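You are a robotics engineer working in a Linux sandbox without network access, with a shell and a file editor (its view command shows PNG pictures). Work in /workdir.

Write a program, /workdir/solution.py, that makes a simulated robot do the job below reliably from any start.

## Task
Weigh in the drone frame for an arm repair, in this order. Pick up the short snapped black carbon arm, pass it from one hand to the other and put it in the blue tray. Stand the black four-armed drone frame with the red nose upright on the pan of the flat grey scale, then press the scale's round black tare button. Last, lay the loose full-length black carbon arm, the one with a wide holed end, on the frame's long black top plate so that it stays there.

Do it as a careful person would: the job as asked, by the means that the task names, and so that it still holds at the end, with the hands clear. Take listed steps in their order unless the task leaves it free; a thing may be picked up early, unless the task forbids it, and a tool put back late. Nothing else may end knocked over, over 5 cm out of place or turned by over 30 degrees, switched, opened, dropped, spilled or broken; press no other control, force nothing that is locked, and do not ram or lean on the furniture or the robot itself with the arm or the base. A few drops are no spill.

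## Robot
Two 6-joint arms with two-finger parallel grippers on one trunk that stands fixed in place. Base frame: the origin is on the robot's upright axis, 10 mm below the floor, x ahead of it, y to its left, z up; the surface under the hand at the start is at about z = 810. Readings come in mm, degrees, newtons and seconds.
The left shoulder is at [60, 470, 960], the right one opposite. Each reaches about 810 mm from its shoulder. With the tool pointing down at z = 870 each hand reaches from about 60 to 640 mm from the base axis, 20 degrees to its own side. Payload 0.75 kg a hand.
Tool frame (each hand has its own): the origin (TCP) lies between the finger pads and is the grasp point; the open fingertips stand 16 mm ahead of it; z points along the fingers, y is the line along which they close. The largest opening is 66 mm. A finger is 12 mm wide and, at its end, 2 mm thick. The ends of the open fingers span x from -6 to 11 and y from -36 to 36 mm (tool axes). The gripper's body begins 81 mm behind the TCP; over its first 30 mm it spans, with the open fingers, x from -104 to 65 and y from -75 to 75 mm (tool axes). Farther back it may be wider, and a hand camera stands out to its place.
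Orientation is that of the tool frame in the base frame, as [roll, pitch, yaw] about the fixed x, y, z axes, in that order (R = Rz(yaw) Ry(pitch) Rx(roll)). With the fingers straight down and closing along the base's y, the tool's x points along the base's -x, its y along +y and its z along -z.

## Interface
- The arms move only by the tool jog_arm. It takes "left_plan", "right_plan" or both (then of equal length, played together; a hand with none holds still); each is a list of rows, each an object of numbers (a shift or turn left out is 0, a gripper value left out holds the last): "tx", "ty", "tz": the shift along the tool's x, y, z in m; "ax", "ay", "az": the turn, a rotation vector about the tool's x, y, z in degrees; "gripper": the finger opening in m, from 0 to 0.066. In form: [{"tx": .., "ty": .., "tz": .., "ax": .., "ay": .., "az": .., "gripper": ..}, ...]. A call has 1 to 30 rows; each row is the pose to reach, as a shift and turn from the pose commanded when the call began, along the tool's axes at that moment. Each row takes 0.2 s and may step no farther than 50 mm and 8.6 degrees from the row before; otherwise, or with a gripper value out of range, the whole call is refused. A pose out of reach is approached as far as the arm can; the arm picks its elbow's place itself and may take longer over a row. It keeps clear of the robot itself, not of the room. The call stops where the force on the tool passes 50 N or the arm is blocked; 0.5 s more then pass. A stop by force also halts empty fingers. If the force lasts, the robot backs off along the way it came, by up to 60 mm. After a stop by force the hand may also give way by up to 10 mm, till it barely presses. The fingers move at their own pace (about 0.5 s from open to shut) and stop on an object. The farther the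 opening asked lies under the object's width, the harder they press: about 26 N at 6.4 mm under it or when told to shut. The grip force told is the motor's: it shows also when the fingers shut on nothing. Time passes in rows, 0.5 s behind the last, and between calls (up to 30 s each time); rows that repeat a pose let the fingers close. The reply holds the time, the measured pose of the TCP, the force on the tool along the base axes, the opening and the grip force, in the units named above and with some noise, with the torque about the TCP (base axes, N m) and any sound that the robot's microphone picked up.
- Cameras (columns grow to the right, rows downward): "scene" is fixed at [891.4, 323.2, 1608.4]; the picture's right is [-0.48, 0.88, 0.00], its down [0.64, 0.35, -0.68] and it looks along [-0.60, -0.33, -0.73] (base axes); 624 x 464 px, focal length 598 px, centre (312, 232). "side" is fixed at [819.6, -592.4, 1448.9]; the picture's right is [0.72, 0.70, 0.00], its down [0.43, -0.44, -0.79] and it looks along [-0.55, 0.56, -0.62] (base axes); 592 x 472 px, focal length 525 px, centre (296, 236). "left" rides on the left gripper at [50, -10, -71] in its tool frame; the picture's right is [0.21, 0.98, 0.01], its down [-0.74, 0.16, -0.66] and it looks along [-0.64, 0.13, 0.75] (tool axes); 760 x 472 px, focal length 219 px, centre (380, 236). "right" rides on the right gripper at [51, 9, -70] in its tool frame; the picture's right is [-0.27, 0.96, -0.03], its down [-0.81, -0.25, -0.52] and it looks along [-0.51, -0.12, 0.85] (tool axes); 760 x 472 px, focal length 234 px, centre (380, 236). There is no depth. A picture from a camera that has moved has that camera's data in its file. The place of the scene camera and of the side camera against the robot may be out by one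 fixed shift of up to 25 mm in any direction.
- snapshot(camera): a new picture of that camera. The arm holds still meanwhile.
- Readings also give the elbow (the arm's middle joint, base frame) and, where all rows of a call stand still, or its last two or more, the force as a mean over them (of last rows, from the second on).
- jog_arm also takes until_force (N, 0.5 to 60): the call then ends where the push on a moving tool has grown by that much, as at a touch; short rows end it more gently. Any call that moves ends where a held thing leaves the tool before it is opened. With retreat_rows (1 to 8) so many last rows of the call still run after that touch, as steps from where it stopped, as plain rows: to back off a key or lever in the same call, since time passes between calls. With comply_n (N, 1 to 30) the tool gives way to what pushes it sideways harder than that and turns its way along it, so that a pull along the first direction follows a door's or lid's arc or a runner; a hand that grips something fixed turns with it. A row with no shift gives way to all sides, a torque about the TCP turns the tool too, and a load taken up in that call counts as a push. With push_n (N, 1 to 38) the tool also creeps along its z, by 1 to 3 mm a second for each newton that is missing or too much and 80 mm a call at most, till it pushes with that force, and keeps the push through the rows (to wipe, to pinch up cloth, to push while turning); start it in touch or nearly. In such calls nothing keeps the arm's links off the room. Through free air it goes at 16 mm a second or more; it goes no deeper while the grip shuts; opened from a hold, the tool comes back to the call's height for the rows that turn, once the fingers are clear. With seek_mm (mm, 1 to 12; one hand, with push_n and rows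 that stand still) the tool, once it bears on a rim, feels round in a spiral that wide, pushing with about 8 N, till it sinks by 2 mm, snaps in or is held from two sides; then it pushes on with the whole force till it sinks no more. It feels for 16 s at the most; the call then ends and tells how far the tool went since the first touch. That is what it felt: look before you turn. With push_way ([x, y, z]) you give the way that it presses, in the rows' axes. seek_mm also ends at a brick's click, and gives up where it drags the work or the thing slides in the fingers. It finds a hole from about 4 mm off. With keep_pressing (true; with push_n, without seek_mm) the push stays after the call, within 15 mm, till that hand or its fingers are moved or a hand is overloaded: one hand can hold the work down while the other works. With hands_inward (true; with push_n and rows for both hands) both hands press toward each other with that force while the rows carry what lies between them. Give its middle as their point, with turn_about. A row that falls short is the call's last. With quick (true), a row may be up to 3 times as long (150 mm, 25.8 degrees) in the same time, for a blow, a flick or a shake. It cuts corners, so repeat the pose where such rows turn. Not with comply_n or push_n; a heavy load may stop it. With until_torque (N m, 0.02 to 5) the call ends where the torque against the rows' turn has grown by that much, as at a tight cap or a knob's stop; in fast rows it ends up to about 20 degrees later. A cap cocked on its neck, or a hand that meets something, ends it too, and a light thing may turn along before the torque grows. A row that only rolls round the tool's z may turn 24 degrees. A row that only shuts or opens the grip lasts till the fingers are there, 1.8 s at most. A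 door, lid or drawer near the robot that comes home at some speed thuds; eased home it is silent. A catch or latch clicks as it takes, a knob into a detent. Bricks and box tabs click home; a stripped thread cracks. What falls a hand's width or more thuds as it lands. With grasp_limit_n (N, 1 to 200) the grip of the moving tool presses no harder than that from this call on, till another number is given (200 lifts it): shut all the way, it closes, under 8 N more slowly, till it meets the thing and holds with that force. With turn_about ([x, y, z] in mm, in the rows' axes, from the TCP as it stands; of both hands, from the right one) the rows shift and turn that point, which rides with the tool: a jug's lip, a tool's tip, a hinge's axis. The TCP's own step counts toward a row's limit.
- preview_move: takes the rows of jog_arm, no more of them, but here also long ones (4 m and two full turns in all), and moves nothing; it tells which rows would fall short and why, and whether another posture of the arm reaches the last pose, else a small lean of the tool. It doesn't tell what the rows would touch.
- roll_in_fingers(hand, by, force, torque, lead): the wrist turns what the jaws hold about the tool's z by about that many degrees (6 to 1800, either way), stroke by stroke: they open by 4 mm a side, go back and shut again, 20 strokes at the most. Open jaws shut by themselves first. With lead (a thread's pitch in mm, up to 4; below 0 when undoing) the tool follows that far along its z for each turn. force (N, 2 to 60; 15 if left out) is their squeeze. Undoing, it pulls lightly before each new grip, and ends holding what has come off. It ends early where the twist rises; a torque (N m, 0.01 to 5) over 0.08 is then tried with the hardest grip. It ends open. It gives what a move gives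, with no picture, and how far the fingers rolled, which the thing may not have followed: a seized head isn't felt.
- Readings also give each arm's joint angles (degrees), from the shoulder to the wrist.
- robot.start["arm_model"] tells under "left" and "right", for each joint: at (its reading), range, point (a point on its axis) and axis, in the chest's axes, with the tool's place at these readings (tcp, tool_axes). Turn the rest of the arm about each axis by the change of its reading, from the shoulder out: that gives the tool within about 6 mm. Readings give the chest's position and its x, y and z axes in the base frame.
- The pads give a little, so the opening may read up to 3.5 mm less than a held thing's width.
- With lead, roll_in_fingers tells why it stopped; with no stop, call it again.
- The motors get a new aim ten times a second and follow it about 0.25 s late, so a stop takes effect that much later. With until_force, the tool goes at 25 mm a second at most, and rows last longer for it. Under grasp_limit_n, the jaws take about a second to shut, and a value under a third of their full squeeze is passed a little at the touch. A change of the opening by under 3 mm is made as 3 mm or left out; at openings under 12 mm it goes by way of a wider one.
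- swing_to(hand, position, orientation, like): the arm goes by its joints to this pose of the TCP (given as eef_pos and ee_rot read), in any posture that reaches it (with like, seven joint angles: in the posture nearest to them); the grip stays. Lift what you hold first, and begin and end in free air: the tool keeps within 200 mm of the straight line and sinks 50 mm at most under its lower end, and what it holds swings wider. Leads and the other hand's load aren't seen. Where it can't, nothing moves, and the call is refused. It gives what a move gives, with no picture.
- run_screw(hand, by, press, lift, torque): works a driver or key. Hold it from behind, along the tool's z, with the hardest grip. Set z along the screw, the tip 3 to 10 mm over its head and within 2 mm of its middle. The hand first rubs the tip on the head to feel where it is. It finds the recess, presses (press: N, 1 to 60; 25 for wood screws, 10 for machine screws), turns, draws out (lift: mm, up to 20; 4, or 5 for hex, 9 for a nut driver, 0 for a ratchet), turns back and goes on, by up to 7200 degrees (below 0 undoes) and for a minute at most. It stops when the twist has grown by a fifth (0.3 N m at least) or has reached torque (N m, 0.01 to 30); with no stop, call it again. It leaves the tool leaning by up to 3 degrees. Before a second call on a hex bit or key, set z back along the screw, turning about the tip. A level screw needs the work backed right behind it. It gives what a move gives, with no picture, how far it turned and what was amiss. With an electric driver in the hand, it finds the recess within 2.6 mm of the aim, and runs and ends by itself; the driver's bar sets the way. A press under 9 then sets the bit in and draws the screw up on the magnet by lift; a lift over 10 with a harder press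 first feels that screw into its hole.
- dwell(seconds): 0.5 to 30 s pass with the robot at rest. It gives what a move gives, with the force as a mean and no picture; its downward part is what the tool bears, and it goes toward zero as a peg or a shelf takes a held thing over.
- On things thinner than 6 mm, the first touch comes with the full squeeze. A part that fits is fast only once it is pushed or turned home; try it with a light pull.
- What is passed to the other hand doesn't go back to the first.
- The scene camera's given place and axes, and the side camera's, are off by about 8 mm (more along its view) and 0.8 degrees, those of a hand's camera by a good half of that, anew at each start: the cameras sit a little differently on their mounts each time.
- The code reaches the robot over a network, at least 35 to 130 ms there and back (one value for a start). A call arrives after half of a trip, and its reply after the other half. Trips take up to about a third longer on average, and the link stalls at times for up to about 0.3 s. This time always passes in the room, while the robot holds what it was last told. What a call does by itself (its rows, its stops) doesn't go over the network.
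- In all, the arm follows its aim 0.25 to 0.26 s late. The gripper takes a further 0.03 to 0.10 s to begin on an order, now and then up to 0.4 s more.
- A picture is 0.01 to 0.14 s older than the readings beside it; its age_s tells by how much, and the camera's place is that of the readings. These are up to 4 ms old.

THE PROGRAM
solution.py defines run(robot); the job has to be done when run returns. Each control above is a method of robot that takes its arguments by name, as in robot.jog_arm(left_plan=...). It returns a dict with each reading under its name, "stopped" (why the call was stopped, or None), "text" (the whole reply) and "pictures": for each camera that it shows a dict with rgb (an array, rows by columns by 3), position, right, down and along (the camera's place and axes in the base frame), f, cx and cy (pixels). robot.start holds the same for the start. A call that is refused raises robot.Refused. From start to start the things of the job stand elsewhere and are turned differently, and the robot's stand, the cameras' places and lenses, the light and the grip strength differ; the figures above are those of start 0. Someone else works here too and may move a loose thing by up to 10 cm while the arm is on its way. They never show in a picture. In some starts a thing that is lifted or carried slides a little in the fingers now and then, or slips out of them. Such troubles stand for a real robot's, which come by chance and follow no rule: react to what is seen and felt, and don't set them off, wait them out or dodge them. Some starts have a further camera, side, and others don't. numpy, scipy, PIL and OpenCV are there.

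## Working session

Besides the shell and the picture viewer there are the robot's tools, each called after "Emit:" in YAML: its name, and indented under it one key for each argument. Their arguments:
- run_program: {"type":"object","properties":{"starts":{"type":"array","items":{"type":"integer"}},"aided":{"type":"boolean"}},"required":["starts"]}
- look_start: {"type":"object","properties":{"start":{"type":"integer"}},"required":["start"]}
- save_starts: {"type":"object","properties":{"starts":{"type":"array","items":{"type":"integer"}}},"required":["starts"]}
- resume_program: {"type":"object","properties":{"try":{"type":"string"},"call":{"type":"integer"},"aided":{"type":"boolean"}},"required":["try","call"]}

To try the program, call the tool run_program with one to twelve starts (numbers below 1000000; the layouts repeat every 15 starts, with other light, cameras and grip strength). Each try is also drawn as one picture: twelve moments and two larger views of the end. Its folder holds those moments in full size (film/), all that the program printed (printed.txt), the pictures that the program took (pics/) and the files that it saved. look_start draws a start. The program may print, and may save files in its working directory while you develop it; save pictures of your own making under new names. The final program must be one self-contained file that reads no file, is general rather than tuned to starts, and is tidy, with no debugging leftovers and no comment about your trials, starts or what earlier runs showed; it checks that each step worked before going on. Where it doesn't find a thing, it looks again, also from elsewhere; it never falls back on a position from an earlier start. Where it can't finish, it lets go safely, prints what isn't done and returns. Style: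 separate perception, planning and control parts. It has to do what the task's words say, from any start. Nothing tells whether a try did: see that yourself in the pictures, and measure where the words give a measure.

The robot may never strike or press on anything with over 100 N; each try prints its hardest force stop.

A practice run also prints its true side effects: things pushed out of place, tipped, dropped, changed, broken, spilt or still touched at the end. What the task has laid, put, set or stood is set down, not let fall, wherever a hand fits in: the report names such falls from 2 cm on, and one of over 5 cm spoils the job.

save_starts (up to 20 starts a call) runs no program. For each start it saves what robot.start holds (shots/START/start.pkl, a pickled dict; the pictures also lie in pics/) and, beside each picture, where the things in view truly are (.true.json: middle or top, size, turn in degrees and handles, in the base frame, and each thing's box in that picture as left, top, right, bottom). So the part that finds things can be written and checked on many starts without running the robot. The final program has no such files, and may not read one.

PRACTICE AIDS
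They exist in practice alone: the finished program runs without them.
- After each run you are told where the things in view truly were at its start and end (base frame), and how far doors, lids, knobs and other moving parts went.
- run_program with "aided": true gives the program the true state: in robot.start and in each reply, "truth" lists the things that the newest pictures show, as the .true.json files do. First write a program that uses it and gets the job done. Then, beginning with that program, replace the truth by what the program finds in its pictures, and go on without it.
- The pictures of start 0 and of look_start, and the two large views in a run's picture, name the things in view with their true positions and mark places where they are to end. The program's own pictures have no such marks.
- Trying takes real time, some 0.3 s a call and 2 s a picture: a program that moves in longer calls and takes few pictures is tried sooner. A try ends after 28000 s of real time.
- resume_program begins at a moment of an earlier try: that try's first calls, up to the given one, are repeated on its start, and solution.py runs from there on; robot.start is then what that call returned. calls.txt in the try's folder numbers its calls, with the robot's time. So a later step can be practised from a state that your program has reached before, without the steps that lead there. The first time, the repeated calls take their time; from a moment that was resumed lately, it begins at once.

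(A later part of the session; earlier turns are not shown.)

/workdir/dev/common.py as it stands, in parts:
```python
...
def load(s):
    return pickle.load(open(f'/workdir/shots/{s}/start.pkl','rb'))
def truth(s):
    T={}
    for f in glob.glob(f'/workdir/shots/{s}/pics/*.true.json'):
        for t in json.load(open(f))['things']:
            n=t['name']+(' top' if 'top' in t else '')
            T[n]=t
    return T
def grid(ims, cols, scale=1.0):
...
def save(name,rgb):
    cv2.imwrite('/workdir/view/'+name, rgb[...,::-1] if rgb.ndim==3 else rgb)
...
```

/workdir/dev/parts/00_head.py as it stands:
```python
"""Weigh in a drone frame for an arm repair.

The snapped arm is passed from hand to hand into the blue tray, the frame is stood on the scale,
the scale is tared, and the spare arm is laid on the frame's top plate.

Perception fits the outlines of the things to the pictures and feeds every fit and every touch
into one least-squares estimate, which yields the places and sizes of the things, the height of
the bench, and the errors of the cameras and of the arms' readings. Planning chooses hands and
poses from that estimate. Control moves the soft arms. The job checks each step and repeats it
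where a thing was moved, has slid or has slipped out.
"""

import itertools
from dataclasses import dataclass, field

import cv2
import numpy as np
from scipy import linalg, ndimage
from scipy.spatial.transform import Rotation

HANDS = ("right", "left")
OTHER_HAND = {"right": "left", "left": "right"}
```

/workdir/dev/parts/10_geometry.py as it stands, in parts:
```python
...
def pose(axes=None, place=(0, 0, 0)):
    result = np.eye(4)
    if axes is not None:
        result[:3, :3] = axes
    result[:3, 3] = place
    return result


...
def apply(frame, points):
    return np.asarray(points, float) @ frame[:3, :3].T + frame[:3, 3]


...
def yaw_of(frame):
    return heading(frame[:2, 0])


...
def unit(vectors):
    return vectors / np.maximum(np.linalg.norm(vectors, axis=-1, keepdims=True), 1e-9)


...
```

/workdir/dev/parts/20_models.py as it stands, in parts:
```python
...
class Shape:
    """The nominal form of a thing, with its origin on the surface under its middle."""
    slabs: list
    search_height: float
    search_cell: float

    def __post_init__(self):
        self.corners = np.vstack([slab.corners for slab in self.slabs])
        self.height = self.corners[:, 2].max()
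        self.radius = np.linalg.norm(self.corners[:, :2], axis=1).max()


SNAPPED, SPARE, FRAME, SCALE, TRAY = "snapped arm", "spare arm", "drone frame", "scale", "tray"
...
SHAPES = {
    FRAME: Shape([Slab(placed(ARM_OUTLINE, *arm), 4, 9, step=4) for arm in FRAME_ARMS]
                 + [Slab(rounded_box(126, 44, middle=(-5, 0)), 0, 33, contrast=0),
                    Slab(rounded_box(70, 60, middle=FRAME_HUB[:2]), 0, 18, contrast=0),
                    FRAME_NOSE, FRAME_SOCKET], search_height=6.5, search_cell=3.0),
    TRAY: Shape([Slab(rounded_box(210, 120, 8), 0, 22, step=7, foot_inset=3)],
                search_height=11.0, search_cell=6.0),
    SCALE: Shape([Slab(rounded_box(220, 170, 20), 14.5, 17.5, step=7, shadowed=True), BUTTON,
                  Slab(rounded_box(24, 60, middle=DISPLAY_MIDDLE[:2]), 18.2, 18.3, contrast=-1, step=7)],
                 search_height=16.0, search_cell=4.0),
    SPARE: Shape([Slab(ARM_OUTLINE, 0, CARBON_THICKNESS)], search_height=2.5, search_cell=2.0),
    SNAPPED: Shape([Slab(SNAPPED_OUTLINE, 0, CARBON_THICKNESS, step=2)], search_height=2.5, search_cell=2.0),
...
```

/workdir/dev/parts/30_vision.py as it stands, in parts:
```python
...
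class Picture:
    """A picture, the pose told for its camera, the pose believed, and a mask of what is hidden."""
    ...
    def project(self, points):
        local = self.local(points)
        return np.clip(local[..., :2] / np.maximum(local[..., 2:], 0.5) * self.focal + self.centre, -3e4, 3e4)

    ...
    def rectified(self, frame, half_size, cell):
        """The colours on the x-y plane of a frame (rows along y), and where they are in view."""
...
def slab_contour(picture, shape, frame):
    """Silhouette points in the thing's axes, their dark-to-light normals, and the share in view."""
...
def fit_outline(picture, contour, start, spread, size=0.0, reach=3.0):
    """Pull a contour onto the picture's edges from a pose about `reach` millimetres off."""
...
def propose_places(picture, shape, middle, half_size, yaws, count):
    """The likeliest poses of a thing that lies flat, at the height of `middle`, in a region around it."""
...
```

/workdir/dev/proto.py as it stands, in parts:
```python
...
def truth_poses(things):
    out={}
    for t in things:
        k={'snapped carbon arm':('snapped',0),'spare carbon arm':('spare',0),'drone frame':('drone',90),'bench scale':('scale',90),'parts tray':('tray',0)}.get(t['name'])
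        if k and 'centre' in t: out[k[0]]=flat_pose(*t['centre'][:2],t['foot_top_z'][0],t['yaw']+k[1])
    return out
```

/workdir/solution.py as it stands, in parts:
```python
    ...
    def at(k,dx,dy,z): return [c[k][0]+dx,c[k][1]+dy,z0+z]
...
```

```bash
cd /workdir; cat dev/parts/30_vision.py
```

```text
# ======================================================================
# Perception, part 1: outlines in one picture
# ======================================================================

def sample(image, pixels, order=1):
    return ndimage.map_coordinates(image, [pixels[..., 1], pixels[..., 0]], order=order, mode="nearest")


class Picture:
    """A picture, the pose told for its camera, the pose believed, and a mask of what is hidden."""

    def __init__(self, name, data):
        self.name = name
        self.colour = cv2.GaussianBlur(np.asarray(data["rgb"], np.float32), (0, 0), 0.7)
        self.grey = self.colour.mean(axis=2)
        self.focal = data["f"]
        self.centre = np.array([data["cx"], data["cy"]]) - 0.5
        axes = Rotation.from_matrix(np.column_stack([data["right"], data["down"], data["along"]]))
        self.told = pose(axes.as_matrix(), data["position"])
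        self.camera = self.told
        self.hidden = self.blank()

    def blank(self):
        return np.zeros(self.grey.shape, np.uint8)

    def local(self, points):
        return (points - self.camera[:3, 3]) @ self.camera[:3, :3]

    def project(self, points):
        local = self.local(points)
        return np.clip(local[..., :2] / np.maximum(local[..., 2:], 0.5) * self.focal + self.centre, -3e4, 3e4)

    def shows(self, points):
        pixels = self.project(points)
        inside = ((pixels > 3) & (pixels < np.array(self.grey.shape[::-1]) - 4)).all(axis=-1)
        return inside & (self.local(points)[..., 2] > 15) & (sample(self.hidden, pixels, 0) == 0)

    def colours(self, points):
        """The colours of those of the points that are in view."""
        pixels = self.project(points[self.shows(points)])
        return np.column_stack([sample(self.colour[..., k], pixels) for k in range(3)]) + 1.0

    def draw_hull(self, mask, points, near=4.0):
        depth = self.local(points)[:, 2] - near
        if (depth <= 0).all():
            return
        cuts = [a + (b - a) * da / (da - db) for a, da in zip(points[depth > 0], depth[depth > 0])
                for b, db in zip(points[depth <= 0], depth[depth <= 0])]
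        pixels = self.project(np.vstack([points[depth > 0], *cuts]))
        cv2.fillConvexPoly(mask, cv2.convexHull(pixels.round().astype(np.int32)), 1)

    def draw_slabs(self, mask, slabs, frame):
        for slab in slabs:
            corners = apply(frame, slab.corners)
            if slab.contrast == 0 or self.local(corners)[:, 2].min() < 5:
                self.draw_hull(mask, corners)
                continue
            foot, top = np.split(self.project(corners).round().astype(np.int32), 2)
            for face in [foot, top, *np.stack([foot, top, np.roll(top, 1, 0), np.roll(foot, 1, 0)], axis=1)]:
                cv2.fillPoly(mask, [face], 1)
        return mask

    def rectified(self, frame, half_size, cell):
        """The colours on the x-y plane of a frame (rows along y), and where they are in view."""
        xs, ys = [np.arange(-round(half / cell), round(half / cell) + 1) * cell for half in half_size]
        grid = np.meshgrid(xs, ys)
        points = apply(frame, np.dstack([*grid, np.zeros_like(grid[0])]))
        pixels = self.project(points).astype(np.float32)
        colours = cv2.remap(self.colour, pixels[..., 0], pixels[..., 1], cv2.INTER_LINEAR,
                            borderMode=cv2.BORDER_REPLICATE)
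        return colours, self.shows(points), points


def slab_contour(picture, shape, frame):
    """Silhouette points in the thing's axes, their dark-to-light normals, and the share in view."""
    own = picture.draw_slabs(picture.blank(), [slab for slab in shape.slabs if slab.contrast == 0], frame)
    eye = np.linalg.solve(frame, picture.camera[:, 3])[:3]
    points, normals = [], []
    for slab in shape.slabs:
        if slab.contrast == 0:
            continue
        top, foot = picture.project(apply(frame, slab.top)), picture.project(apply(frame, slab.foot))
        onward = at_height(slab.normals[:, ::-1] * [-0.1, 0.1], 0.0)
        outward = unit(picture.project(apply(frame, slab.top + onward)) - top)[:, ::-1] * [-1, 1]
        facing = ((foot - top) * outward).sum(axis=1, keepdims=True) > 0
        usable = sample(own, np.where(facing, foot, top), 0) == 0
        if slab.shadowed:
            usable &= (unit(eye - slab.top)[:, :2] * slab.normals).sum(axis=1) < 0.1
        points.append(np.where(facing, slab.foot, slab.top)[usable])
        normals.append(slab.contrast * outward[usable])
    points, normals = np.vstack(points), np.vstack(normals)
    shown = picture.shows(apply(frame, points))
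    return points[shown], normals[shown], shown.sum() / max(len(shown), 1)


def finger_contour(picture, gap, frame):
    """The same for the ends of the fingers, in the tool's axes."""
    points, normals = [], []
    for corners in both_fingers(FINGER_END, gap):
        pixels = picture.project(apply(frame, corners))
        hull = cv2.convexHull(pixels.astype(np.float32), returnPoints=False).ravel()
        for a, b in zip(hull, np.roll(hull, -1)):
            if max(corners[a, 2], corners[b, 2]) > 0 and np.linalg.norm(corners[a] - corners[b]) > 4:
                normal = unit(pixels[b] - pixels[a])[::-1] * [1, -1]
                points.append(corners[a] + np.linspace(0.12, 0.88, 11)[:, None] * (corners[b] - corners[a]))
                normals += [normal * np.sign(normal @ (pixels[a] - pixels.mean(axis=0)))] * 11
    return np.vstack(points), np.array(normals), 1.0


def find_edges(picture, pixels, normals, reach):
    """How far along each normal the steepest rise of brightness lies, and where there is one."""
    stations = np.arange(-reach - 0.75, reach + 0.76, 0.25)
    profiles = sample(picture.grey, pixels[:, None] + normals[:, None] * stations[:, None])
    rises = profiles[:, 6:] - profiles[:, :-6]
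    offsets = stations[3:-3]
    peaks = (rises[:, 1:-1] >= rises[:, :-2]) & (rises[:, 1:-1] > rises[:, 2:])
    merit = peaks * rises[:, 1:-1] / (profiles[:, 4:-4] + 30) * (1 - 0.5 * (offsets[1:-1] / reach) ** 2)
    best = merit.argmax(axis=1) + 1
    before, peak, after = (rises[np.arange(len(best)), best + k] for k in (-1, 0, 1))
    fraction = np.clip(0.5 * (after - before) / np.maximum(2 * peak - before - after, 1e-6), -1, 1)
    return offsets[best] + 0.25 * fraction, (merit.max(axis=1) > 0) & (peak > 6)


@dataclass
class Fit:
    """A fitted outline. The weight matrix whitens errors of shift, turn and width in the thing's axes."""
    frame: np.ndarray
    width: float
    weight: np.ndarray
    support: float
    shown: float


def sized(frame, size=0.0, width=0.0):
    """A frame that also enlarges a shape, and widens it further, by so many percent."""
    return frame @ np.diag([*((1 + size / 100) * np.array([1, 1 + width / 100, 1])), 1])


def fit_outline(picture, contour, start, spread, size=0.0, reach=3.0):
    """Pull a contour onto the picture's edges from a pose about `reach` millimetres off."""
    prior = np.diag(np.r_[spread, 2.0, 0.4] ** -2.0)
    state = np.zeros(8)
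    per_mm = picture.focal / max(picture.local(start[:3, 3])[2], 60)
    for window in np.geomspace(np.clip(reach * per_mm, 3, 14), 2.5, 7):
        frame = sized(start @ small_motion(state), size, state[6])
        points, normals, shown = contour(frame)
        if len(points) < 15:
            return None
        offsets, found = find_edges(picture, picture.project(apply(frame, points)), normals, window)
        local = picture.local(apply(frame, points))
        pull = np.column_stack([normals, -(normals * local[:, :2]).sum(axis=1) / local[:, 2]])
        pull = (pull * picture.focal / local[:, 2:]) @ picture.camera[:3, :3].T @ frame[:3, :3]
        jacobian = np.column_stack([pull, np.radians(np.cross(points, pull)), pull[:, 1] * points[:, 1] / 100,
                                    np.ones(len(pull))])
        misses = offsets - state[7]
        noise = np.hypot(0.35, 0.2 * np.linalg.norm(pull, axis=1))
        weights = found / (noise ** 2 + (misses * 2.5 / window) ** 2) * min(1.0, 40 / len(points))
        information = jacobian.T @ (jacobian * weights[:, None])
        state += np.linalg.solve(information + prior, jacobian.T @ (weights * misses) - prior @ state)
    information = information[:7, :7] - np.outer(information[7, :7], information[7, :7]) / (information + prior)[7, 7]
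    values, vectors = np.linalg.eigh(information)
    support = float(np.mean(found * np.exp(-(misses / (3 * noise)) ** 2)))
    return Fit(start @ small_motion(state), state[6], (vectors * np.sqrt(np.abs(values))).T, support, shown)


def best_contrast(picture, contour, frames):
    """Of many similar poses, the one whose contour best parts dark from light."""
    points, normals, _ = contour(frames[len(frames) // 2])
    pixels = picture.project(np.einsum("fij,pj->fpi", frames[:, :3, :3], points) + frames[:, None, :3, 3])
    level = np.log(cv2.GaussianBlur(picture.grey, (0, 0), 1.2) + 15)
    steps = sample(level, pixels + 2.5 * normals, 0) - sample(level, pixels - 2.5 * normals, 0)
    return frames[np.tanh(steps / 0.6).sum(axis=1).argmax()]


def propose_places(picture, shape, middle, half_size, yaws, count):
    """The likeliest poses of a thing that lies flat, at the height of `middle`, in a region around it."""
    cell = shape.search_cell
    margin = int(shape.radius / cell) + 2
    plane = pose(place=np.add(middle, [0, 0, shape.search_height]))
    colours, shown, points = picture.rectified(plane, np.add(half_size, margin * cell), cell)
    level = cv2.GaussianBlur(np.log(colours.mean(axis=2) + 15), (0, 0), 1.0)
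    slopes = np.dstack(np.gradient(level)[::-1])
    steepest = ndimage.maximum_filter(np.linalg.norm(slopes, axis=2), 7)
    slopes *= (ndimage.binary_erosion(shown) / np.hypot(steepest, 0.06))[..., None]
    edged = [slab for slab in shape.slabs if slab.contrast]
    outline = np.vstack([slab.top[:, :2] for slab in edged])
    normals = np.vstack([slab.normals * slab.contrast for slab in edged])
    scores = []
    for yaw in yaws:
        turn = rotation([0, 0, yaw])[:2, :2]
        columns, rows = (np.round(outline @ turn.T / cell).astype(int) + margin).T
        template = np.zeros((2 * margin + 1, 2 * margin + 1, 2), np.float32)
        np.add.at(template, (rows, columns), normals @ turn.T / len(normals))
        scores.append(cv2.matchTemplate(slopes, template, cv2.TM_CCORR))
    best, best_yaw = np.max(scores, axis=0), np.argmax(scores, axis=0)
    places = []
    while len(places) < count and best.max() > 0.12:
        row, column = np.unravel_index(best.argmax(), best.shape)
        places.append(flat_pose(*points[row + margin, column + margin, :2], middle[2], yaws[best_yaw[row, column]]))
        cv2.circle(best, (int(column), int(row)), int(25 / cell), 0, -1)
    return places


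def red_share(picture, frame):
    """How much of the frame's nose and battery socket look red if it stands at this pose."""
    share = 0.0
    for slab in (FRAME_NOSE, FRAME_SOCKET):
        red, green, blue = picture.colour[picture.draw_slabs(picture.blank(), [slab], frame) > picture.hidden].T
        share += np.sum((red > 1.7 * np.maximum(green, blue)) & (red > 45)) / max(len(red), 20)
    return share


def turned_end_for_end(name, frame):
    hub = FRAME_HUB if name == FRAME else np.zeros(3)
    return frame @ flat_pose(*(2 * hub), 180)


def has_right_colours(picture, name, frame):
    """Whether the inside of a fitted outline has the thing's colour, compared with its surroundings."""
    slabs = SHAPES[name].slabs[:4 if name == FRAME else 1]
    rim = np.vstack([slab.top for slab in slabs])
    outward = at_height(np.vstack([slab.normals for slab in slabs]), 0.0)
    depth = 15 if name in (SCALE, TRAY) else 4
    inside = picture.colours(apply(frame, rim - depth * outward))
    around = picture.colours(apply(frame, rim + (depth + 8) * outward))
    if min(len(inside), len(around)) < 8:
        return False
    ratio = np.median(inside, axis=0) / np.percentile(around, 70, axis=0)
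    if name == TRAY:
        return ratio[2] > 1.3 * ratio[0]
    if name == SCALE:
        return 0.3 < ratio.mean() < 1.0 and ratio.max() < 1.3 * ratio.min()
    return ratio.mean() < 0.6 and ratio.max() - ratio.min() < 0.3
```

```bash
cd /workdir; cat dev/parts/40_estimator.py; cat dev/t3.py; cat dev/common.py
```

```text
# ======================================================================
# Perception, part 2: one least-squares estimate from all that was seen and felt
# ======================================================================

class Evidence:
    """A whitened error as a function of some unknowns, linearised anew when these have moved."""

    def __init__(self, keys, error):
        self.keys, self.error = keys, error
        self.origin = self.value = self.jacobian = None

    def linearised(self, estimator):
        columns = np.concatenate([estimator.columns[key] for key in self.keys])
        now = estimator.state[columns]
        if self.origin is None or np.abs(now - self.origin).max() > 0.7:
            self.origin, self.value = now, self.error()
            self.jacobian = np.zeros((len(self.value), len(columns)))
            for k, column in enumerate(columns):
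                estimator.state[column] += 1e-3
                self.jacobian[:, k] = (self.error() - self.value) / 1e-3
                estimator.state[column] = now[k]
        return columns, self.value + self.jacobian @ (now - self.origin), self.jacobian


class Estimator:
    """Named unknowns, each zero with a given spread at first, fitted to all evidence."""

    def __init__(self):
        self.columns, self.evidence = {}, []
        self.state, self.spread = np.zeros(0), np.zeros(0)

    def __getitem__(self, key):
        return self.state[self.columns[key]]

    def unknown(self, spread, key=None):
        key = len(self.columns) if key is None else key
        self.columns[key] = len(self.state) + np.arange(len(spread))
        self.state, self.spread = np.r_[self.state, np.zeros(len(spread))], np.r_[self.spread, spread]
        return key

    def _normal_equations(self):
        matrix, gradient = np.diag(self.spread ** -2), self.state / self.spread ** 2
        for evidence in self.evidence:
            columns, value, jacobian = evidence.linearised(self)
            trust = 1.0 if evidence is self.evidence[-1] else 1 / (1 + value @ value / 30)
            matrix[np.ix_(columns, columns)] += trust * jacobian.T @ jacobian
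            gradient[columns] += trust * jacobian.T @ value
        return linalg.cho_factor(matrix), gradient

    def surprise(self, evidence):
        """The squared distance, in standard deviations, of new evidence from what is expected."""
        columns, value, jacobian = evidence.linearised(self)
        spread_out = np.zeros((len(self.state), len(value)))
        spread_out[columns] = jacobian.T
        expected = spread_out.T @ linalg.cho_solve(self._normal_equations()[0], spread_out)
        return float(value @ np.linalg.solve(expected + np.eye(len(value)), value))

    def offer(self, evidence, limit=40.0):
        """Take the evidence in unless it contradicts what is known."""
        if self.surprise(evidence) > limit:
            return False
        self.evidence.append(evidence)
        for _ in range(8):
            step = linalg.cho_solve(*self._normal_equations())
            self.state -= step
            if np.abs(step).max() < 0.2:
                break
        return True


import sys,time,os
src=''.join(open(f'/workdir/dev/parts/{f}').read() for f in ['00_head.py','10_geometry.py','20_models.py','30_vision.py'])
exec(src)
from common import load,truth,grid,save
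from proto import truth_poses
np.set_printoptions(precision=1,suppress=True,linewidth=200)
S=sorted(int(x) for x in os.listdir('../shots'))
NM=dict(snapped=SNAPPED,spare=SPARE,drone=FRAME,scale=SCALE,tray=TRAY)
st=load(0)
for h in HANDS:
    K=Kinematics(st['arm_model'][h],pose(np.transpose(st['chest axes']),st['chest position']))
    q=np.array([20,30,80,-50,60,140.])
for s in S[int(sys.argv[1]):int(sys.argv[2])]:
    st=load(s); W={NM[k]:v for k,v in truth_poses(truth(s).values()).items()}
    for cam in ['scene','side']:
        t=time.time(); bad=False; pic=Picture(cam,st['pictures'][cam]); line=f'{s} {cam:5s}'
        for name,shape in SHAPES.items():
            res=[]
            for P in propose_places(pic,shape,[480,0,800],[330,650],np.arange(0,180 if name in (FRAME,TRAY,SNAPPED) else 360,4 if shape.radius>100 else 6),8 if shape.radius<100 else 3):
                for Q in ([P,turned_end_for_end(name,P)] if name in(SNAPPED,SCALE,FRAME) else [P]):
                    f=fit_outline(pic,lambda F:slab_contour(pic,shape,F),Q,[15,15,15,1.5,1.5,8],reach=3*shape.search_cell)
                    if f and f.shown>.4 and has_right_colours(pic,name,f.frame): res.append(f)
            res.sort(key=lambda f:-f.support*f.shown**.5)
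            if not res: line+=f' | {name[:5]} NONE'; bad=True; continue
            f=res[0]; ex=''
            if name==FRAME:
                a,b=red_share(pic,f.frame),red_share(pic,turned_end_for_end(name,f.frame)); ex=f' r{max(a,b):.1f}/{min(a,b):.1f}'
                if b>a: f.frame=turned_end_for_end(name,f.frame)
            d=np.linalg.norm(f.frame[:2,3]-W[name][:2,3]) if name in W else -1; dy=wrapped(yaw_of(f.frame)-yaw_of(W[name])) if name in W else 0
            if name==TRAY: dy=(dy+90)%180-90
            if f.support<0.75 or d>70 or abs(dy)>8: line+=f' | {name[:5]} {d:3.0f} {dy:4.0f} s{f.support:.2f}/{res[1].support if len(res)>1 else 0:.2f}'+ex+(' !!' if d>45 or abs(dy)>8 else '')
            bad|=f.support<0.75 or d>70 or abs(dy)>8; pic.draw_slabs(pic.hidden,shape.slabs,f.frame)
        print(line,round(time.time()-t),flush=True) if bad else 0
import pickle, json, glob, numpy as np, cv2
def load(s):
    return pickle.load(open(f'/workdir/shots/{s}/start.pkl','rb'))
def truth(s):
    T={}
    for f in glob.glob(f'/workdir/shots/{s}/pics/*.true.json'):
        for t in json.load(open(f))['things']:
            n=t['name']+(' top' if 'top' in t else '')
            T[n]=t
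    return T
def grid(ims, cols, scale=1.0):
    h=max(i.shape[0] for i in ims); w=max(i.shape[1] for i in ims)
    rows=(len(ims)+cols-1)//cols
    out=np.zeros((rows*h,cols*w,3),np.uint8)
    for k,i in enumerate(ims):
        if i.ndim==2: i=np.dstack([i]*3)
        out[(k//cols)*h:(k//cols)*h+i.shape[0],(k%cols)*w:(k%cols)*w+i.shape[1]]=i
    if scale!=1: out=cv2.resize(out,None,fx=scale,fy=scale,interpolation=cv2.INTER_AREA)
    return out
def save(name,rgb):
    cv2.imwrite('/workdir/view/'+name, rgb[...,::-1] if rgb.ndim==3 else rgb)
def camR(p): return np.array([p['right'],p['down'],p['along']])
def proj(p,X):
    Y=(np.asarray(X,float)-p['position'])@camR(p).T
    return np.stack([p['cx']+p['f']*Y[...,0]/Y[...,2],p['cy']+p['f']*Y[...,1]/Y[...,2]],-1)
def ortho(p,c,yaw,w,h,res,gamma=1):
    a=np.radians(yaw); u=(np.arange(int(w/res))+.5)*res-w/2; v=-((np.arange(int(h/res))+.5)*res-h/2)
    U,V=np.meshgrid(u,v)
    X=np.stack([c[0]+U*np.cos(a)-V*np.sin(a),c[1]+U*np.sin(a)+V*np.cos(a),np.full_like(U,c[2])],-1)
    uv=(proj(p,X)-0.5).astype(np.float32)
    im=cv2.remap(p['rgb'],uv[...,0],uv[...,1],cv2.INTER_CUBIC)
    return (255*(im/255.)**gamma).astype(np.uint8)
def ticks(im,res,step=10):
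    im=im.copy();h,w=im.shape[:2]
    for x in np.arange(-300,301,step):
        for y in np.arange(-300,301,step):
            cv2.circle(im,(int(w/2+x/res),int(h/2-y/res)),2 if x%50==0 and y%50==0 else 1,(0,255,0) if x%50==0 and y%50==0 else (0,120,255),-1)
    return im
```

```bash
cd /workdir/dev; time python3 t3.py 0 8; cat proto.py | head -80
```

```text
0 side  | tray NONE 3
1 scene | scale  42   -0 s0.43/0.42 3
1 side  | tray 414    8 s0.82/0.50 !! 3
2 side  | scale  37  -90 s0.54/0.47 !! 3
3 side  | scale  14  180 s0.57/0.48 !! 3
4 scene | tray NONE 3
5 scene | tray  79  -88 s0.45/0.00 !! | scale  34   89 s0.35/0.29 !! 3
6 scene | scale  23  178 s0.55/0.32 !! 3
6 side  | tray 487   74 s0.92/0.00 !! 3
7 scene | scale  17 -179 s0.49/0.41 !! 3
7 side  | tray NONE | scale  19  178 s0.21/0.18 !! 3
import numpy as np, cv2
from scipy.spatial.transform import Rotation
from scipy import ndimage
from scipy.optimize import least_squares
exec(open('/workdir/dev/parts/10_geometry.py').read())
SPARE=mirrored([(0,3.3),(7.5,7.5),(35,6.5),(62,5.6),(79,6.3),(87,8.5),(93,12),(96,12.7),(100,12),(104,12.7),(108,11.7),(123.5,2.5),(125,0.5)])-[62.5,0]
SNAP=mirrored([(0,3.3),(7.5,7.5),(35,6.5),(66,5.6),(72,3.2),(75,0.5)])-[38.5,0]
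class Part:
    def __init__(s,o,lo,hi,step=3,pol=1):
        s.o=o;s.lo=lo;s.hi=hi;s.pol=pol; s.p,s.n=along_outline(o,step)
SH=dict(snapped=[Part(SNAP,0,5)],spare=[Part(SPARE,0,5)],
 scale=[Part(rounded_box(220,170,20),15,18,8)],
 tray=[Part(rounded_box(210,120,8),0,22,8)],
 drone=[Part(placed(SPARE,x,y,a),4,9,4) for x,y,a in [(-35.5,56.8,128),(-35.5,-56.8,-128),(53.1,56.8,52),(53.1,-56.8,-52)]]+[Part(rounded_box(160,56),0,36,pol=0),Part(rounded_box(50,44,middle=(62,0)),0,48,pol=0)])
class Pic:
    def __init__(s,p):
        s.rgb=p['rgb'];s.g=cv2.GaussianBlur(p['rgb'].mean(2).astype(np.float32),(0,0),0.7);s.f=p['f'];s.c=np.array([p['cx'],p['cy']])-.5
        U,_,V=np.linalg.svd(np.array([p['right'],p['down'],p['along']]).T); s.T=pose(U@V,p['position']); s.block=np.zeros(s.g.shape,np.uint8)
    def pr(s,Y): return Y[...,:2]/np.maximum(Y[...,2:],1)*s.f+s.c
def smp(im,uv,order=1): return ndimage.map_coordinates(im,[uv[...,1],uv[...,0]],order=order,mode='nearest')
def draw(pic,part,M,mask):
    a=pic.pr(apply(M,at_height(part.o,part.lo)));b=pic.pr(apply(M,at_height(part.o,part.hi)))
    a=np.clip(a,-1e4,1e4).round().astype(np.int32);b=np.clip(b,-1e4,1e4).round().astype(np.int32)
    cv2.fillPoly(mask,[a],1);cv2.fillPoly(mask,[b],1)
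    for q in np.stack([a,b,np.roll(b,1,0),np.roll(a,1,0)],1): cv2.fillConvexPoly(mask,q,1)
def contour(pic,parts,M):
    eye=inverse(M)[:3,3]; mask=pic.block.copy(); P=[];N=[];Pol=[];K=[]
    for pt in parts:
        if pt.pol==0: draw(pic,pt,M,mask)
    for k,pt in enumerate(parts):
        if pt.pol==0: continue
        X=at_height(pt.p,np.where(((eye[:2]-pt.p)*pt.n).sum(1)>0,pt.lo,pt.hi)); uv=pic.pr(apply(M,X))
        t=unit(pic.pr(apply(M,X+at_height(pt.n[:,::-1]*[-1,1],0)*.1))-uv); n=np.c_[-t[:,1],t[:,0]]
        ok=(apply(M,X)[:,2]>20)&(uv>4).all(1)&(uv<np.array(pic.g.shape[::-1])-5).all(1)&(smp(mask,uv,0)==0)
        P.append(X[ok]);N.append(n[ok]*pt.pol);K.append(np.c_[np.full(ok.sum(),k),np.nonzero(ok)[0]])
    return np.vstack(P),np.vstack(N),np.vstack(K)
def edges(pic,uv,n,L):
    t=np.arange(-L,L+.1,.2)
    gr=smp(pic.g,uv[:,None]+n[:,None]*(t[:,None]+.75))-smp(pic.g,uv[:,None]+n[:,None]*(t[:,None]-.75))
    k=gr.argmax(1); ok=(gr.max(1)>8)&(k>0)&(k<len(t)-1)
    return uv+n*t[k][:,None],ok
FING=np.array([(-3,-2,18),(10,-2,18),(-3,4,18),(10,4,18),(-30,-2,-50),(32,-2,-50),(-30,32,-50),(32,32,-50),(-30,-2,-90),(-30,45,-90)],float)
def block_fingers(pic,Mct,gap):
    for sg in(1,-1):
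        uv=pic.pr(apply(Mct,(FING+[0,gap/2,0])*[1,sg,1]))
        cv2.fillConvexPoly(pic.block,cv2.convexHull(np.clip(uv,-1e4,1e4).astype(np.int32)),1)
def truth_poses(things):
    out={}
    for t in things:
        k={'snapped carbon arm':('snapped',0),'spare carbon arm':('spare',0),'drone frame':('drone',90),'bench scale':('scale',90),'parts tray':('tray',0)}.get(t['name'])
        if k and 'centre' in t: out[k[0]]=flat_pose(*t['centre'][:2],t['foot_top_z'][0],t['yaw']+k[1])
    return out
real	0m48.779s
user	0m47.409s
sys	0m1.548s
```

View /workdir/start0/pics/000_scene.png

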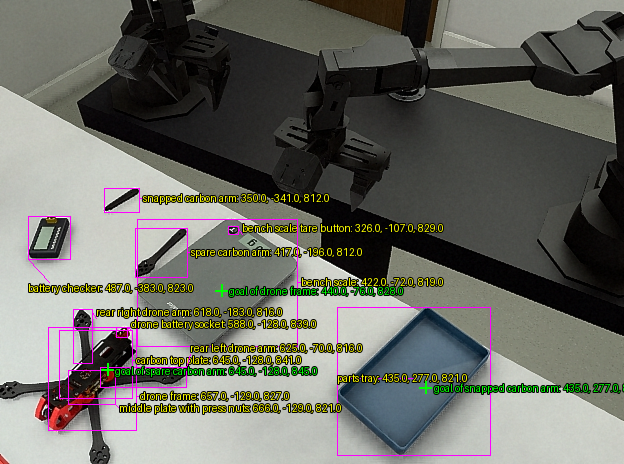

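```bash
cd /workdir/dev; cat > t4.py <<'E'
import sys,time,os
src=''.join(open(f'/workdir/dev/parts/{f}').read() for f in ['00_head.py','10_geometry.py','20_models.py','30_vision.py'])
exec(src)
from common import load,truth,grid,save
ims=[]
for s,cam,name in [(0,'side',TRAY),(1,'scene',SCALE),(2,'side',SCALE),(4,'scene',TRAY),(5,'scene',TRAY),(7,'side',SCALE)]:
    st=load(s); pic=Picture(cam,st['pictures'][cam]); shape=SHAPES[name]; im=st['pictures'][cam]['rgb'].copy()
    for k,P in enumerate(propose_places(pic,shape,[480,0,800],[330,650],np.arange(0,180 if name==TRAY else 360,4),3)):
        for p in pic.project(apply(P,slab_contour(pic,shape,P)[0])): cv2.circle(im,tuple(p.round().astype(int)),1,[(255,0,0),(255,255,0),(255,0,255)][k],-1)
        f=fit_outline(pic,lambda F:slab_contour(pic,shape,F),P,[15,15,15,1.5,1.5,8],reach=3*shape.search_cell)
        if f and k==0:
            for p in pic.project(apply(f.frame,slab_contour(pic,shape,f.frame)[0])): cv2.circle(im,tuple(p.round().astype(int)),1,(0,255,0),-1)
    ims.append(im)
save('a.png',grid(ims,3))
E
python3 t4.py
```

```text
(no output)
```

View /workdir/view/a.png

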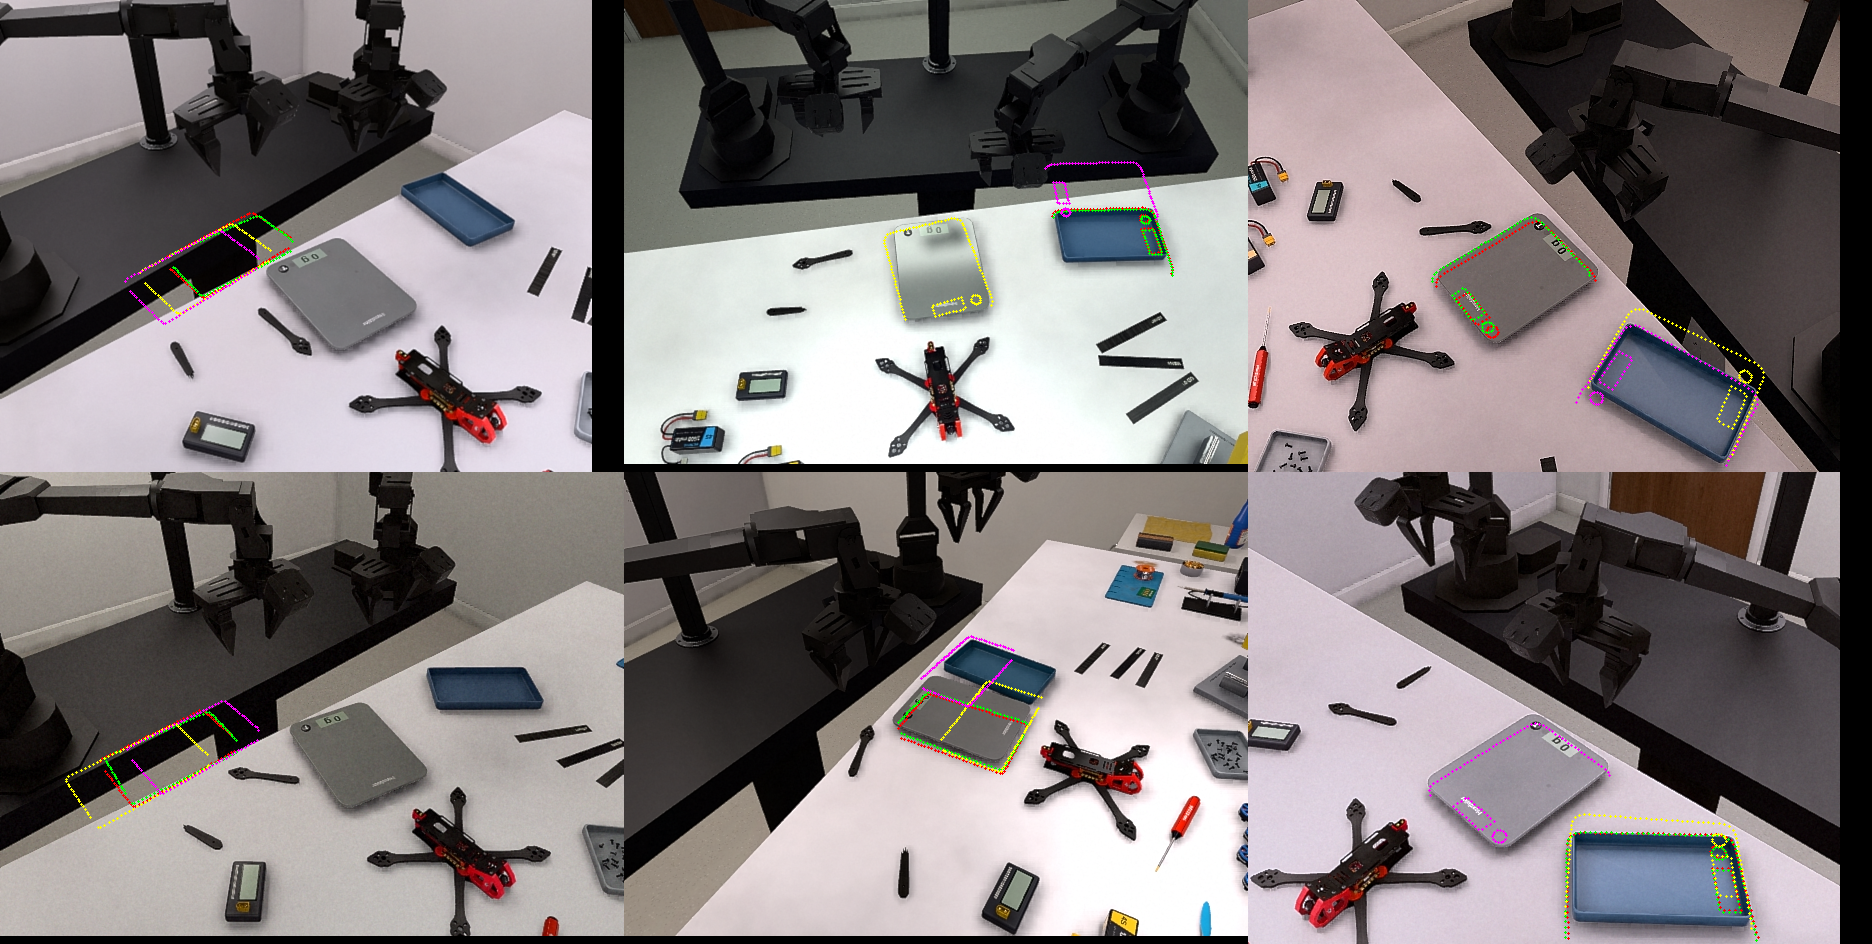

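```bash
cd /workdir/dev; python3 - <<'E'
import re
p='parts/30_vision.py'; s=open(p).read()
a=s.index('def propose_places'); b=s.index('    edged = [slab')
s=s[:a]+'''def silhouette_slopes(picture, shape, middle, half_size):
    """Edge directions from above: near edges are taken at a thing's foot, far edges at its top."""
    total = 0
    for height, side in zip(shape.search_heights, (1, -1)):
        colours, shown, points = picture.rectified(pose(place=np.add(middle, [0, 0, height])), half_size,
                                                   shape.search_cell)
        level = cv2.GaussianBlur(np.log(colours + 15) @ np.float32(shape.search_colour), (0, 0), 1.0)
        slopes = np.dstack(np.gradient(level)[::-1])
        steepest = ndimage.maximum_filter(np.linalg.norm(slopes, axis=2), 7)
        chosen = side * (slopes * (picture.camera[:2, 3] - points[..., :2])).sum(axis=2) > 0
        total += slopes * (chosen * ndimage.binary_erosion(shown) / np.hypot(steepest, 0.04))[..., None]
    return total, points


def propose_places(picture, shape, middle, half_size, yaws, count):
    """The likeliest poses of a thing that lies flat, at the height of `middle`, in a region around it."""
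    cell = shape.search_cell
    margin = int(shape.radius / cell) + 2
    slopes, points = silhouette_slopes(picture, shape, middle, np.add(half_size, margin * cell))
'''+s[b:]
open(p,'w').write(s)
p='parts/20_models.py'; s=open(p).read()
s=s.replace('''    search_height: float
    search_cell: float
''','''    search_heights: tuple
    search_cell: float
    search_colour: tuple = (0.33, 0.33, 0.33)
''')
s=s.replace('search_height=6.5','search_heights=(4, 9)').replace('search_height=11.0, search_cell=6.0','search_heights=(2, 22), search_cell=5.0, search_colour=(1, 0, -1)').replace('search_height=16.0','search_heights=(8, 18)').replace('search_height=2.5','search_heights=(0, 5)')
open(p,'w').write(s)
E
(python3 t3.py 0 20 > o1.txt &  python3 t3.py 20 40 > o2.txt; wait); cat o1.txt o2.txt
```

```text
0 scene | scale  70   91 s0.46/0.38 !! | spare 245   37 s0.59/0.67 !! 3
1 scene | scale  49  178 s0.37/0.36 !! 3
3 side  | scale  14  180 s0.58/0.52 !! 3
7 scene | scale  17 -179 s0.49/0.41 !! 3
7 side  | scale  20 -179 s0.45/0.39 !! 3
11 scene | snapp 625   83 s0.91/0.89 !! 3
11 side  | scale   4 -179 s0.48/0.47 !! 3
13 scene | scale  31 -180 s0.47/0.56 !! 3
16 scene | scale  31 -179 s0.63/0.54 !! 3
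20 side  | scale  17    0 s0.45/0.37 3
22 scene | scale  20  179 s0.43/0.37 !! 3
22 side  | drone  28    0 s0.66/0.66 r0.7/0.2 3
24 scene | scale  11  179 s0.48/0.39 !! 3
24 side  | scale  19 -178 s0.63/0.44 !! | spare 643  -61 s0.80/0.73 !! 4
25 scene | scale  13    4 s0.32/0.29 3
27 scene | scale  91   86 s0.40/0.39 !! 3
28 side  | scale  17   -0 s0.73/0.66 4
1031 side  | scale  14   -0 s0.65/0.50 3
20032 scene | scale  19   -1 s0.68/0.66 3
20032 side  | scale  43   89 s0.56/0.49 !! 3
20033 side  | scale  10 -179 s0.45/0.33 !! 3
300035 scene | scale   8   -1 s0.54/0.63 3
300035 side  | scale 169  -98 s0.33/0.32 !! | spare 244  160 s0.65/0.65 !! 3
777036 scene | scale  42 -179 s0.72/0.46 !! 3
777036 side  | scale  19    3 s0.50/0.45 4
777037 scene | scale   8 -179 s0.46/0.34 !! 3
```

```bash
cd /workdir/dev; cat > t4.py <<'E'
import sys,time,os
src=''.join(open(f'/workdir/dev/parts/{f}').read() for f in ['00_head.py','10_geometry.py','20_models.py','30_vision.py'])
exec(src)
from common import load,truth,grid,save
from proto import truth_poses
ims=[]
for s,cam in [(3,'side'),(7,'scene'),(7,'side'),(11,'side'),(13,'scene'),(20,'side'),(22,'scene'),(25,'scene'),(0,'scene'),(1,'scene'),(24,'scene'),(27,'scene')]:
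    name=SCALE
    st=load(s); pic=Picture(cam,st['pictures'][cam]); shape=SHAPES[name]; im=st['pictures'][cam]['rgb'].copy()
    T=truth_poses(truth(s).values())['scale']
    c=pic.project(T[:3,3]).astype(int); Z=2.4
    im=cv2.warpAffine(im,np.array([[Z,0,240-Z*c[0]],[0,Z,200-Z*c[1]]]),(480,400),flags=cv2.INTER_CUBIC)
    def dr(F,col):
        for p in pic.project(apply(F,slab_contour(pic,shape,F)[0])): cv2.circle(im,tuple(((p-c)*Z+[240,200]).round().astype(int)),1,col,-1)
    for k,P in enumerate(propose_places(pic,shape,[*T[:2,3],800],[70,70],yaw_of(T)+np.arange(-20,21,4),1)):
        dr(P,(255,0,0))
        f=fit_outline(pic,lambda F:slab_contour(pic,shape,F),P,[15,15,15,1.5,1.5,8],reach=3*shape.search_cell)
        dr(f.frame,(0,255,0)); print(s,cam,f.support,f.frame[2,3],T[2,3])
    ims.append(im)
save('a.png',grid(ims,4))
E
python3 t4.py
```

```text
3 side 0.5193256953870892 808.7598660420816 795.0
7 scene 0.40215487541817363 806.6553608950768 809.0
7 side 0.47101024276864184 808.0125797079153 809.0
11 side 0.49362232844230297 811.444251942339 801.0
13 scene 0.41248739232521464 795.8293133236547 797.0
20 side 0.7376019937987559 817.374580491229 801.0
22 scene 0.28733647961015407 799.1408956848021 809.0
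25 scene 0.41971784592088435 798.707588791612 804.0
0 scene 0.18270112372418226 792.4321957087888 810.0
1 scene 0.29112135995272204 790.8186586477109 790.0
24 scene 0.16672112579839524 785.1033523304899 803.0
27 scene 0.2555508946574629 801.8069797523298 810.0
```

View /workdir/view/a.png

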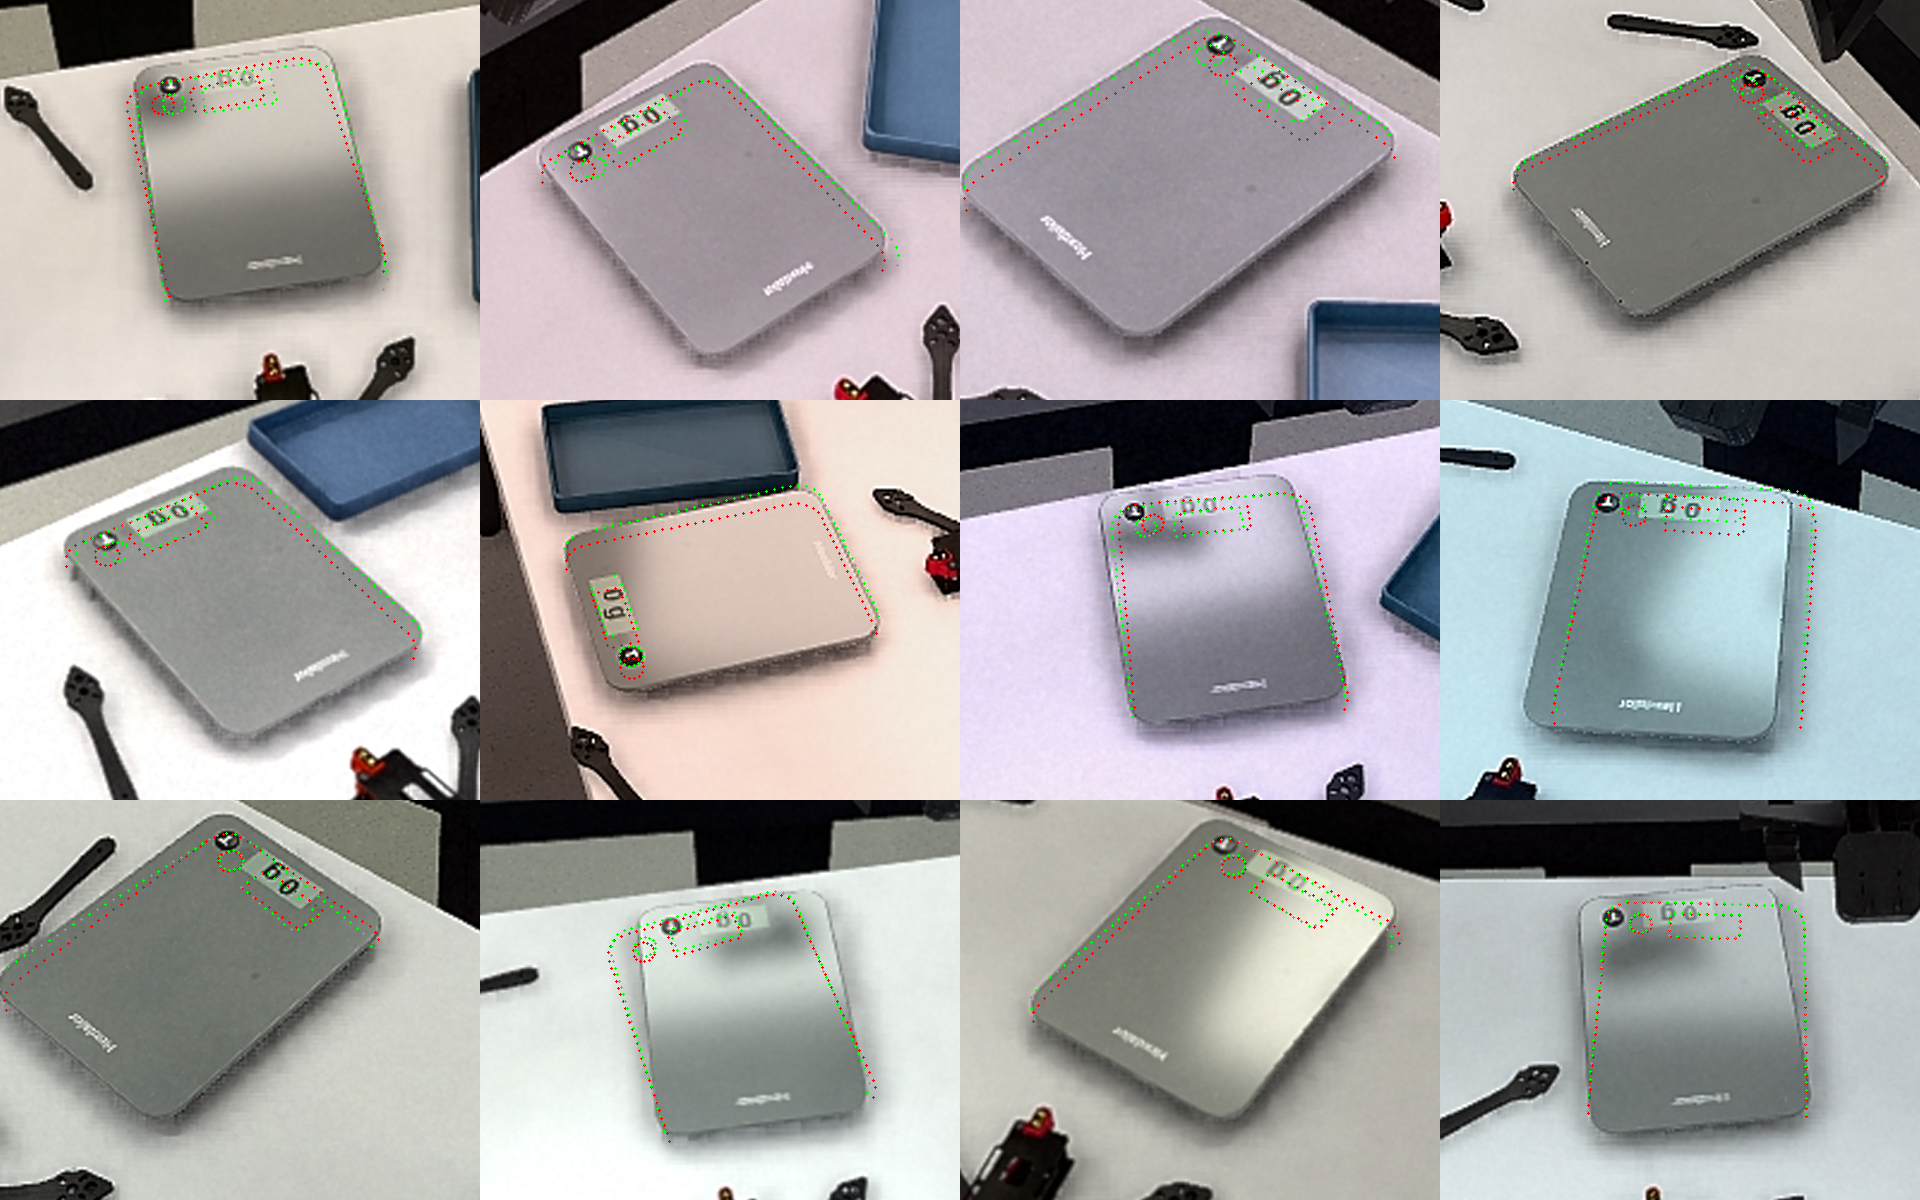

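```bash
cd /workdir/dev; python3 - <<'E'
p='parts/30_vision.py'; s=open(p).read()
a=s.index('def silhouette_slopes'); b=s.index('    best, best_yaw =')
s=s[:a]+'''def edge_directions(picture, shape, middle, half_size):
    """Edge normals from above, as complex numbers: near edges at a thing's foot, far edges at its top."""
    total = 0
    for height, side in zip(shape.search_heights, (1, -1)):
        plane = pose(place=np.add(middle, [0, 0, height]))
        colours, shown, points = picture.rectified(plane, half_size, shape.search_cell)
        level = cv2.GaussianBlur(np.log(colours + 15) @ np.float32(shape.search_colour), (0, 0), 1.0)
        if shape.glossy:
            level = 3 * (level - cv2.GaussianBlur(level, (0, 0), 1.5))
        slopes = np.dstack(np.gradient(level)[::-1])
        steepness = np.linalg.norm(slopes, axis=2)
        chosen = side * (slopes * (picture.camera[:2, 3] - points[..., :2])).sum(axis=2) > 0
        strength = steepness / np.hypot(ndimage.maximum_filter(steepness, 7), 0.04)
        total += (unit(slopes) @ [1, 1j]) ** (1 + shape.glossy) * strength * chosen * ndimage.binary_erosion(shown)
    return total, points


def propose_places(picture, shape, middle, half_size, yaws, count):
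    """The likeliest poses of a thing that lies flat, at the height of `middle`, in a region around it."""
    def planes(values):
        return np.dstack([values.real, values.imag]).astype(np.float32)

    cell = shape.search_cell
    margin = int(shape.radius / cell) + 2
    directions, points = edge_directions(picture, shape, middle, np.add(half_size, margin * cell))
    edged = [slab for slab in shape.slabs if slab.contrast]
    outline = np.vstack([slab.top[:, :2] for slab in edged]) @ [1, 1j]
    normals = np.vstack([slab.normals * slab.contrast for slab in edged]) @ [1, 1j]
    scores = []
    for turn in np.exp(1j * np.radians(yaws)):
        cells = np.round(outline * turn / cell) + margin * (1 + 1j)
        template = np.zeros((2 * margin + 1, 2 * margin + 1), complex)
        np.add.at(template, (cells.imag.astype(int), cells.real.astype(int)), (normals * turn) ** (1 + shape.glossy))
        scores.append(cv2.matchTemplate(planes(directions), planes(template / len(normals)), cv2.TM_CCORR))
'''+s[b:]
s=s.replace('''        if slab.shadowed:
            usable &= (unit(eye - slab.top)[:, :2] * slab.normals).sum(axis=1) < 0.1
''','''        if slab.shadowed:
            toward_eye = (unit(eye - slab.top)[:, :2] * slab.normals).sum(axis=1)
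            usable &= (toward_eye < 0.1) | (toward_eye > 0.3)
            outward[toward_eye > 0.3] *= -1
''')
open(p,'w').write(s)
p='parts/20_models.py'; s=open(p).read()
s=s.replace('''    search_colour: tuple = (0.33, 0.33, 0.33)
''','''    search_colour: tuple = (0.33, 0.33, 0.33)
    glossy: bool = False
''')
s=s.replace('search_heights=(8, 18), search_cell=4.0','search_heights=(17, 17), search_cell=2.5, glossy=True')
open(p,'w').write(s)
E
python3 t4.py
```

```text
3 side 0.8758972033112922 806.0181877401984 795.0
7 scene 0.9295532435422078 809.5541396019911 809.0
7 side 0.8822759481067763 811.9686032120122 809.0
11 side 0.9304919753036931 811.764738459764 801.0
13 scene 0.9028142583577641 815.4965645456688 797.0
20 side 0.7401995520278254 816.9049553777148 801.0
22 scene 0.8267852939191214 812.6761871776761 809.0
25 scene 0.8888048398315124 812.1537443905938 804.0
0 scene 0.9288749468511369 818.9290337000939 810.0
1 scene 0.8841579440494605 788.1049144342514 790.0
24 scene 0.8306377181633953 810.5057106767423 803.0
27 scene 0.8719897567722116 806.6476989139815 810.0
```

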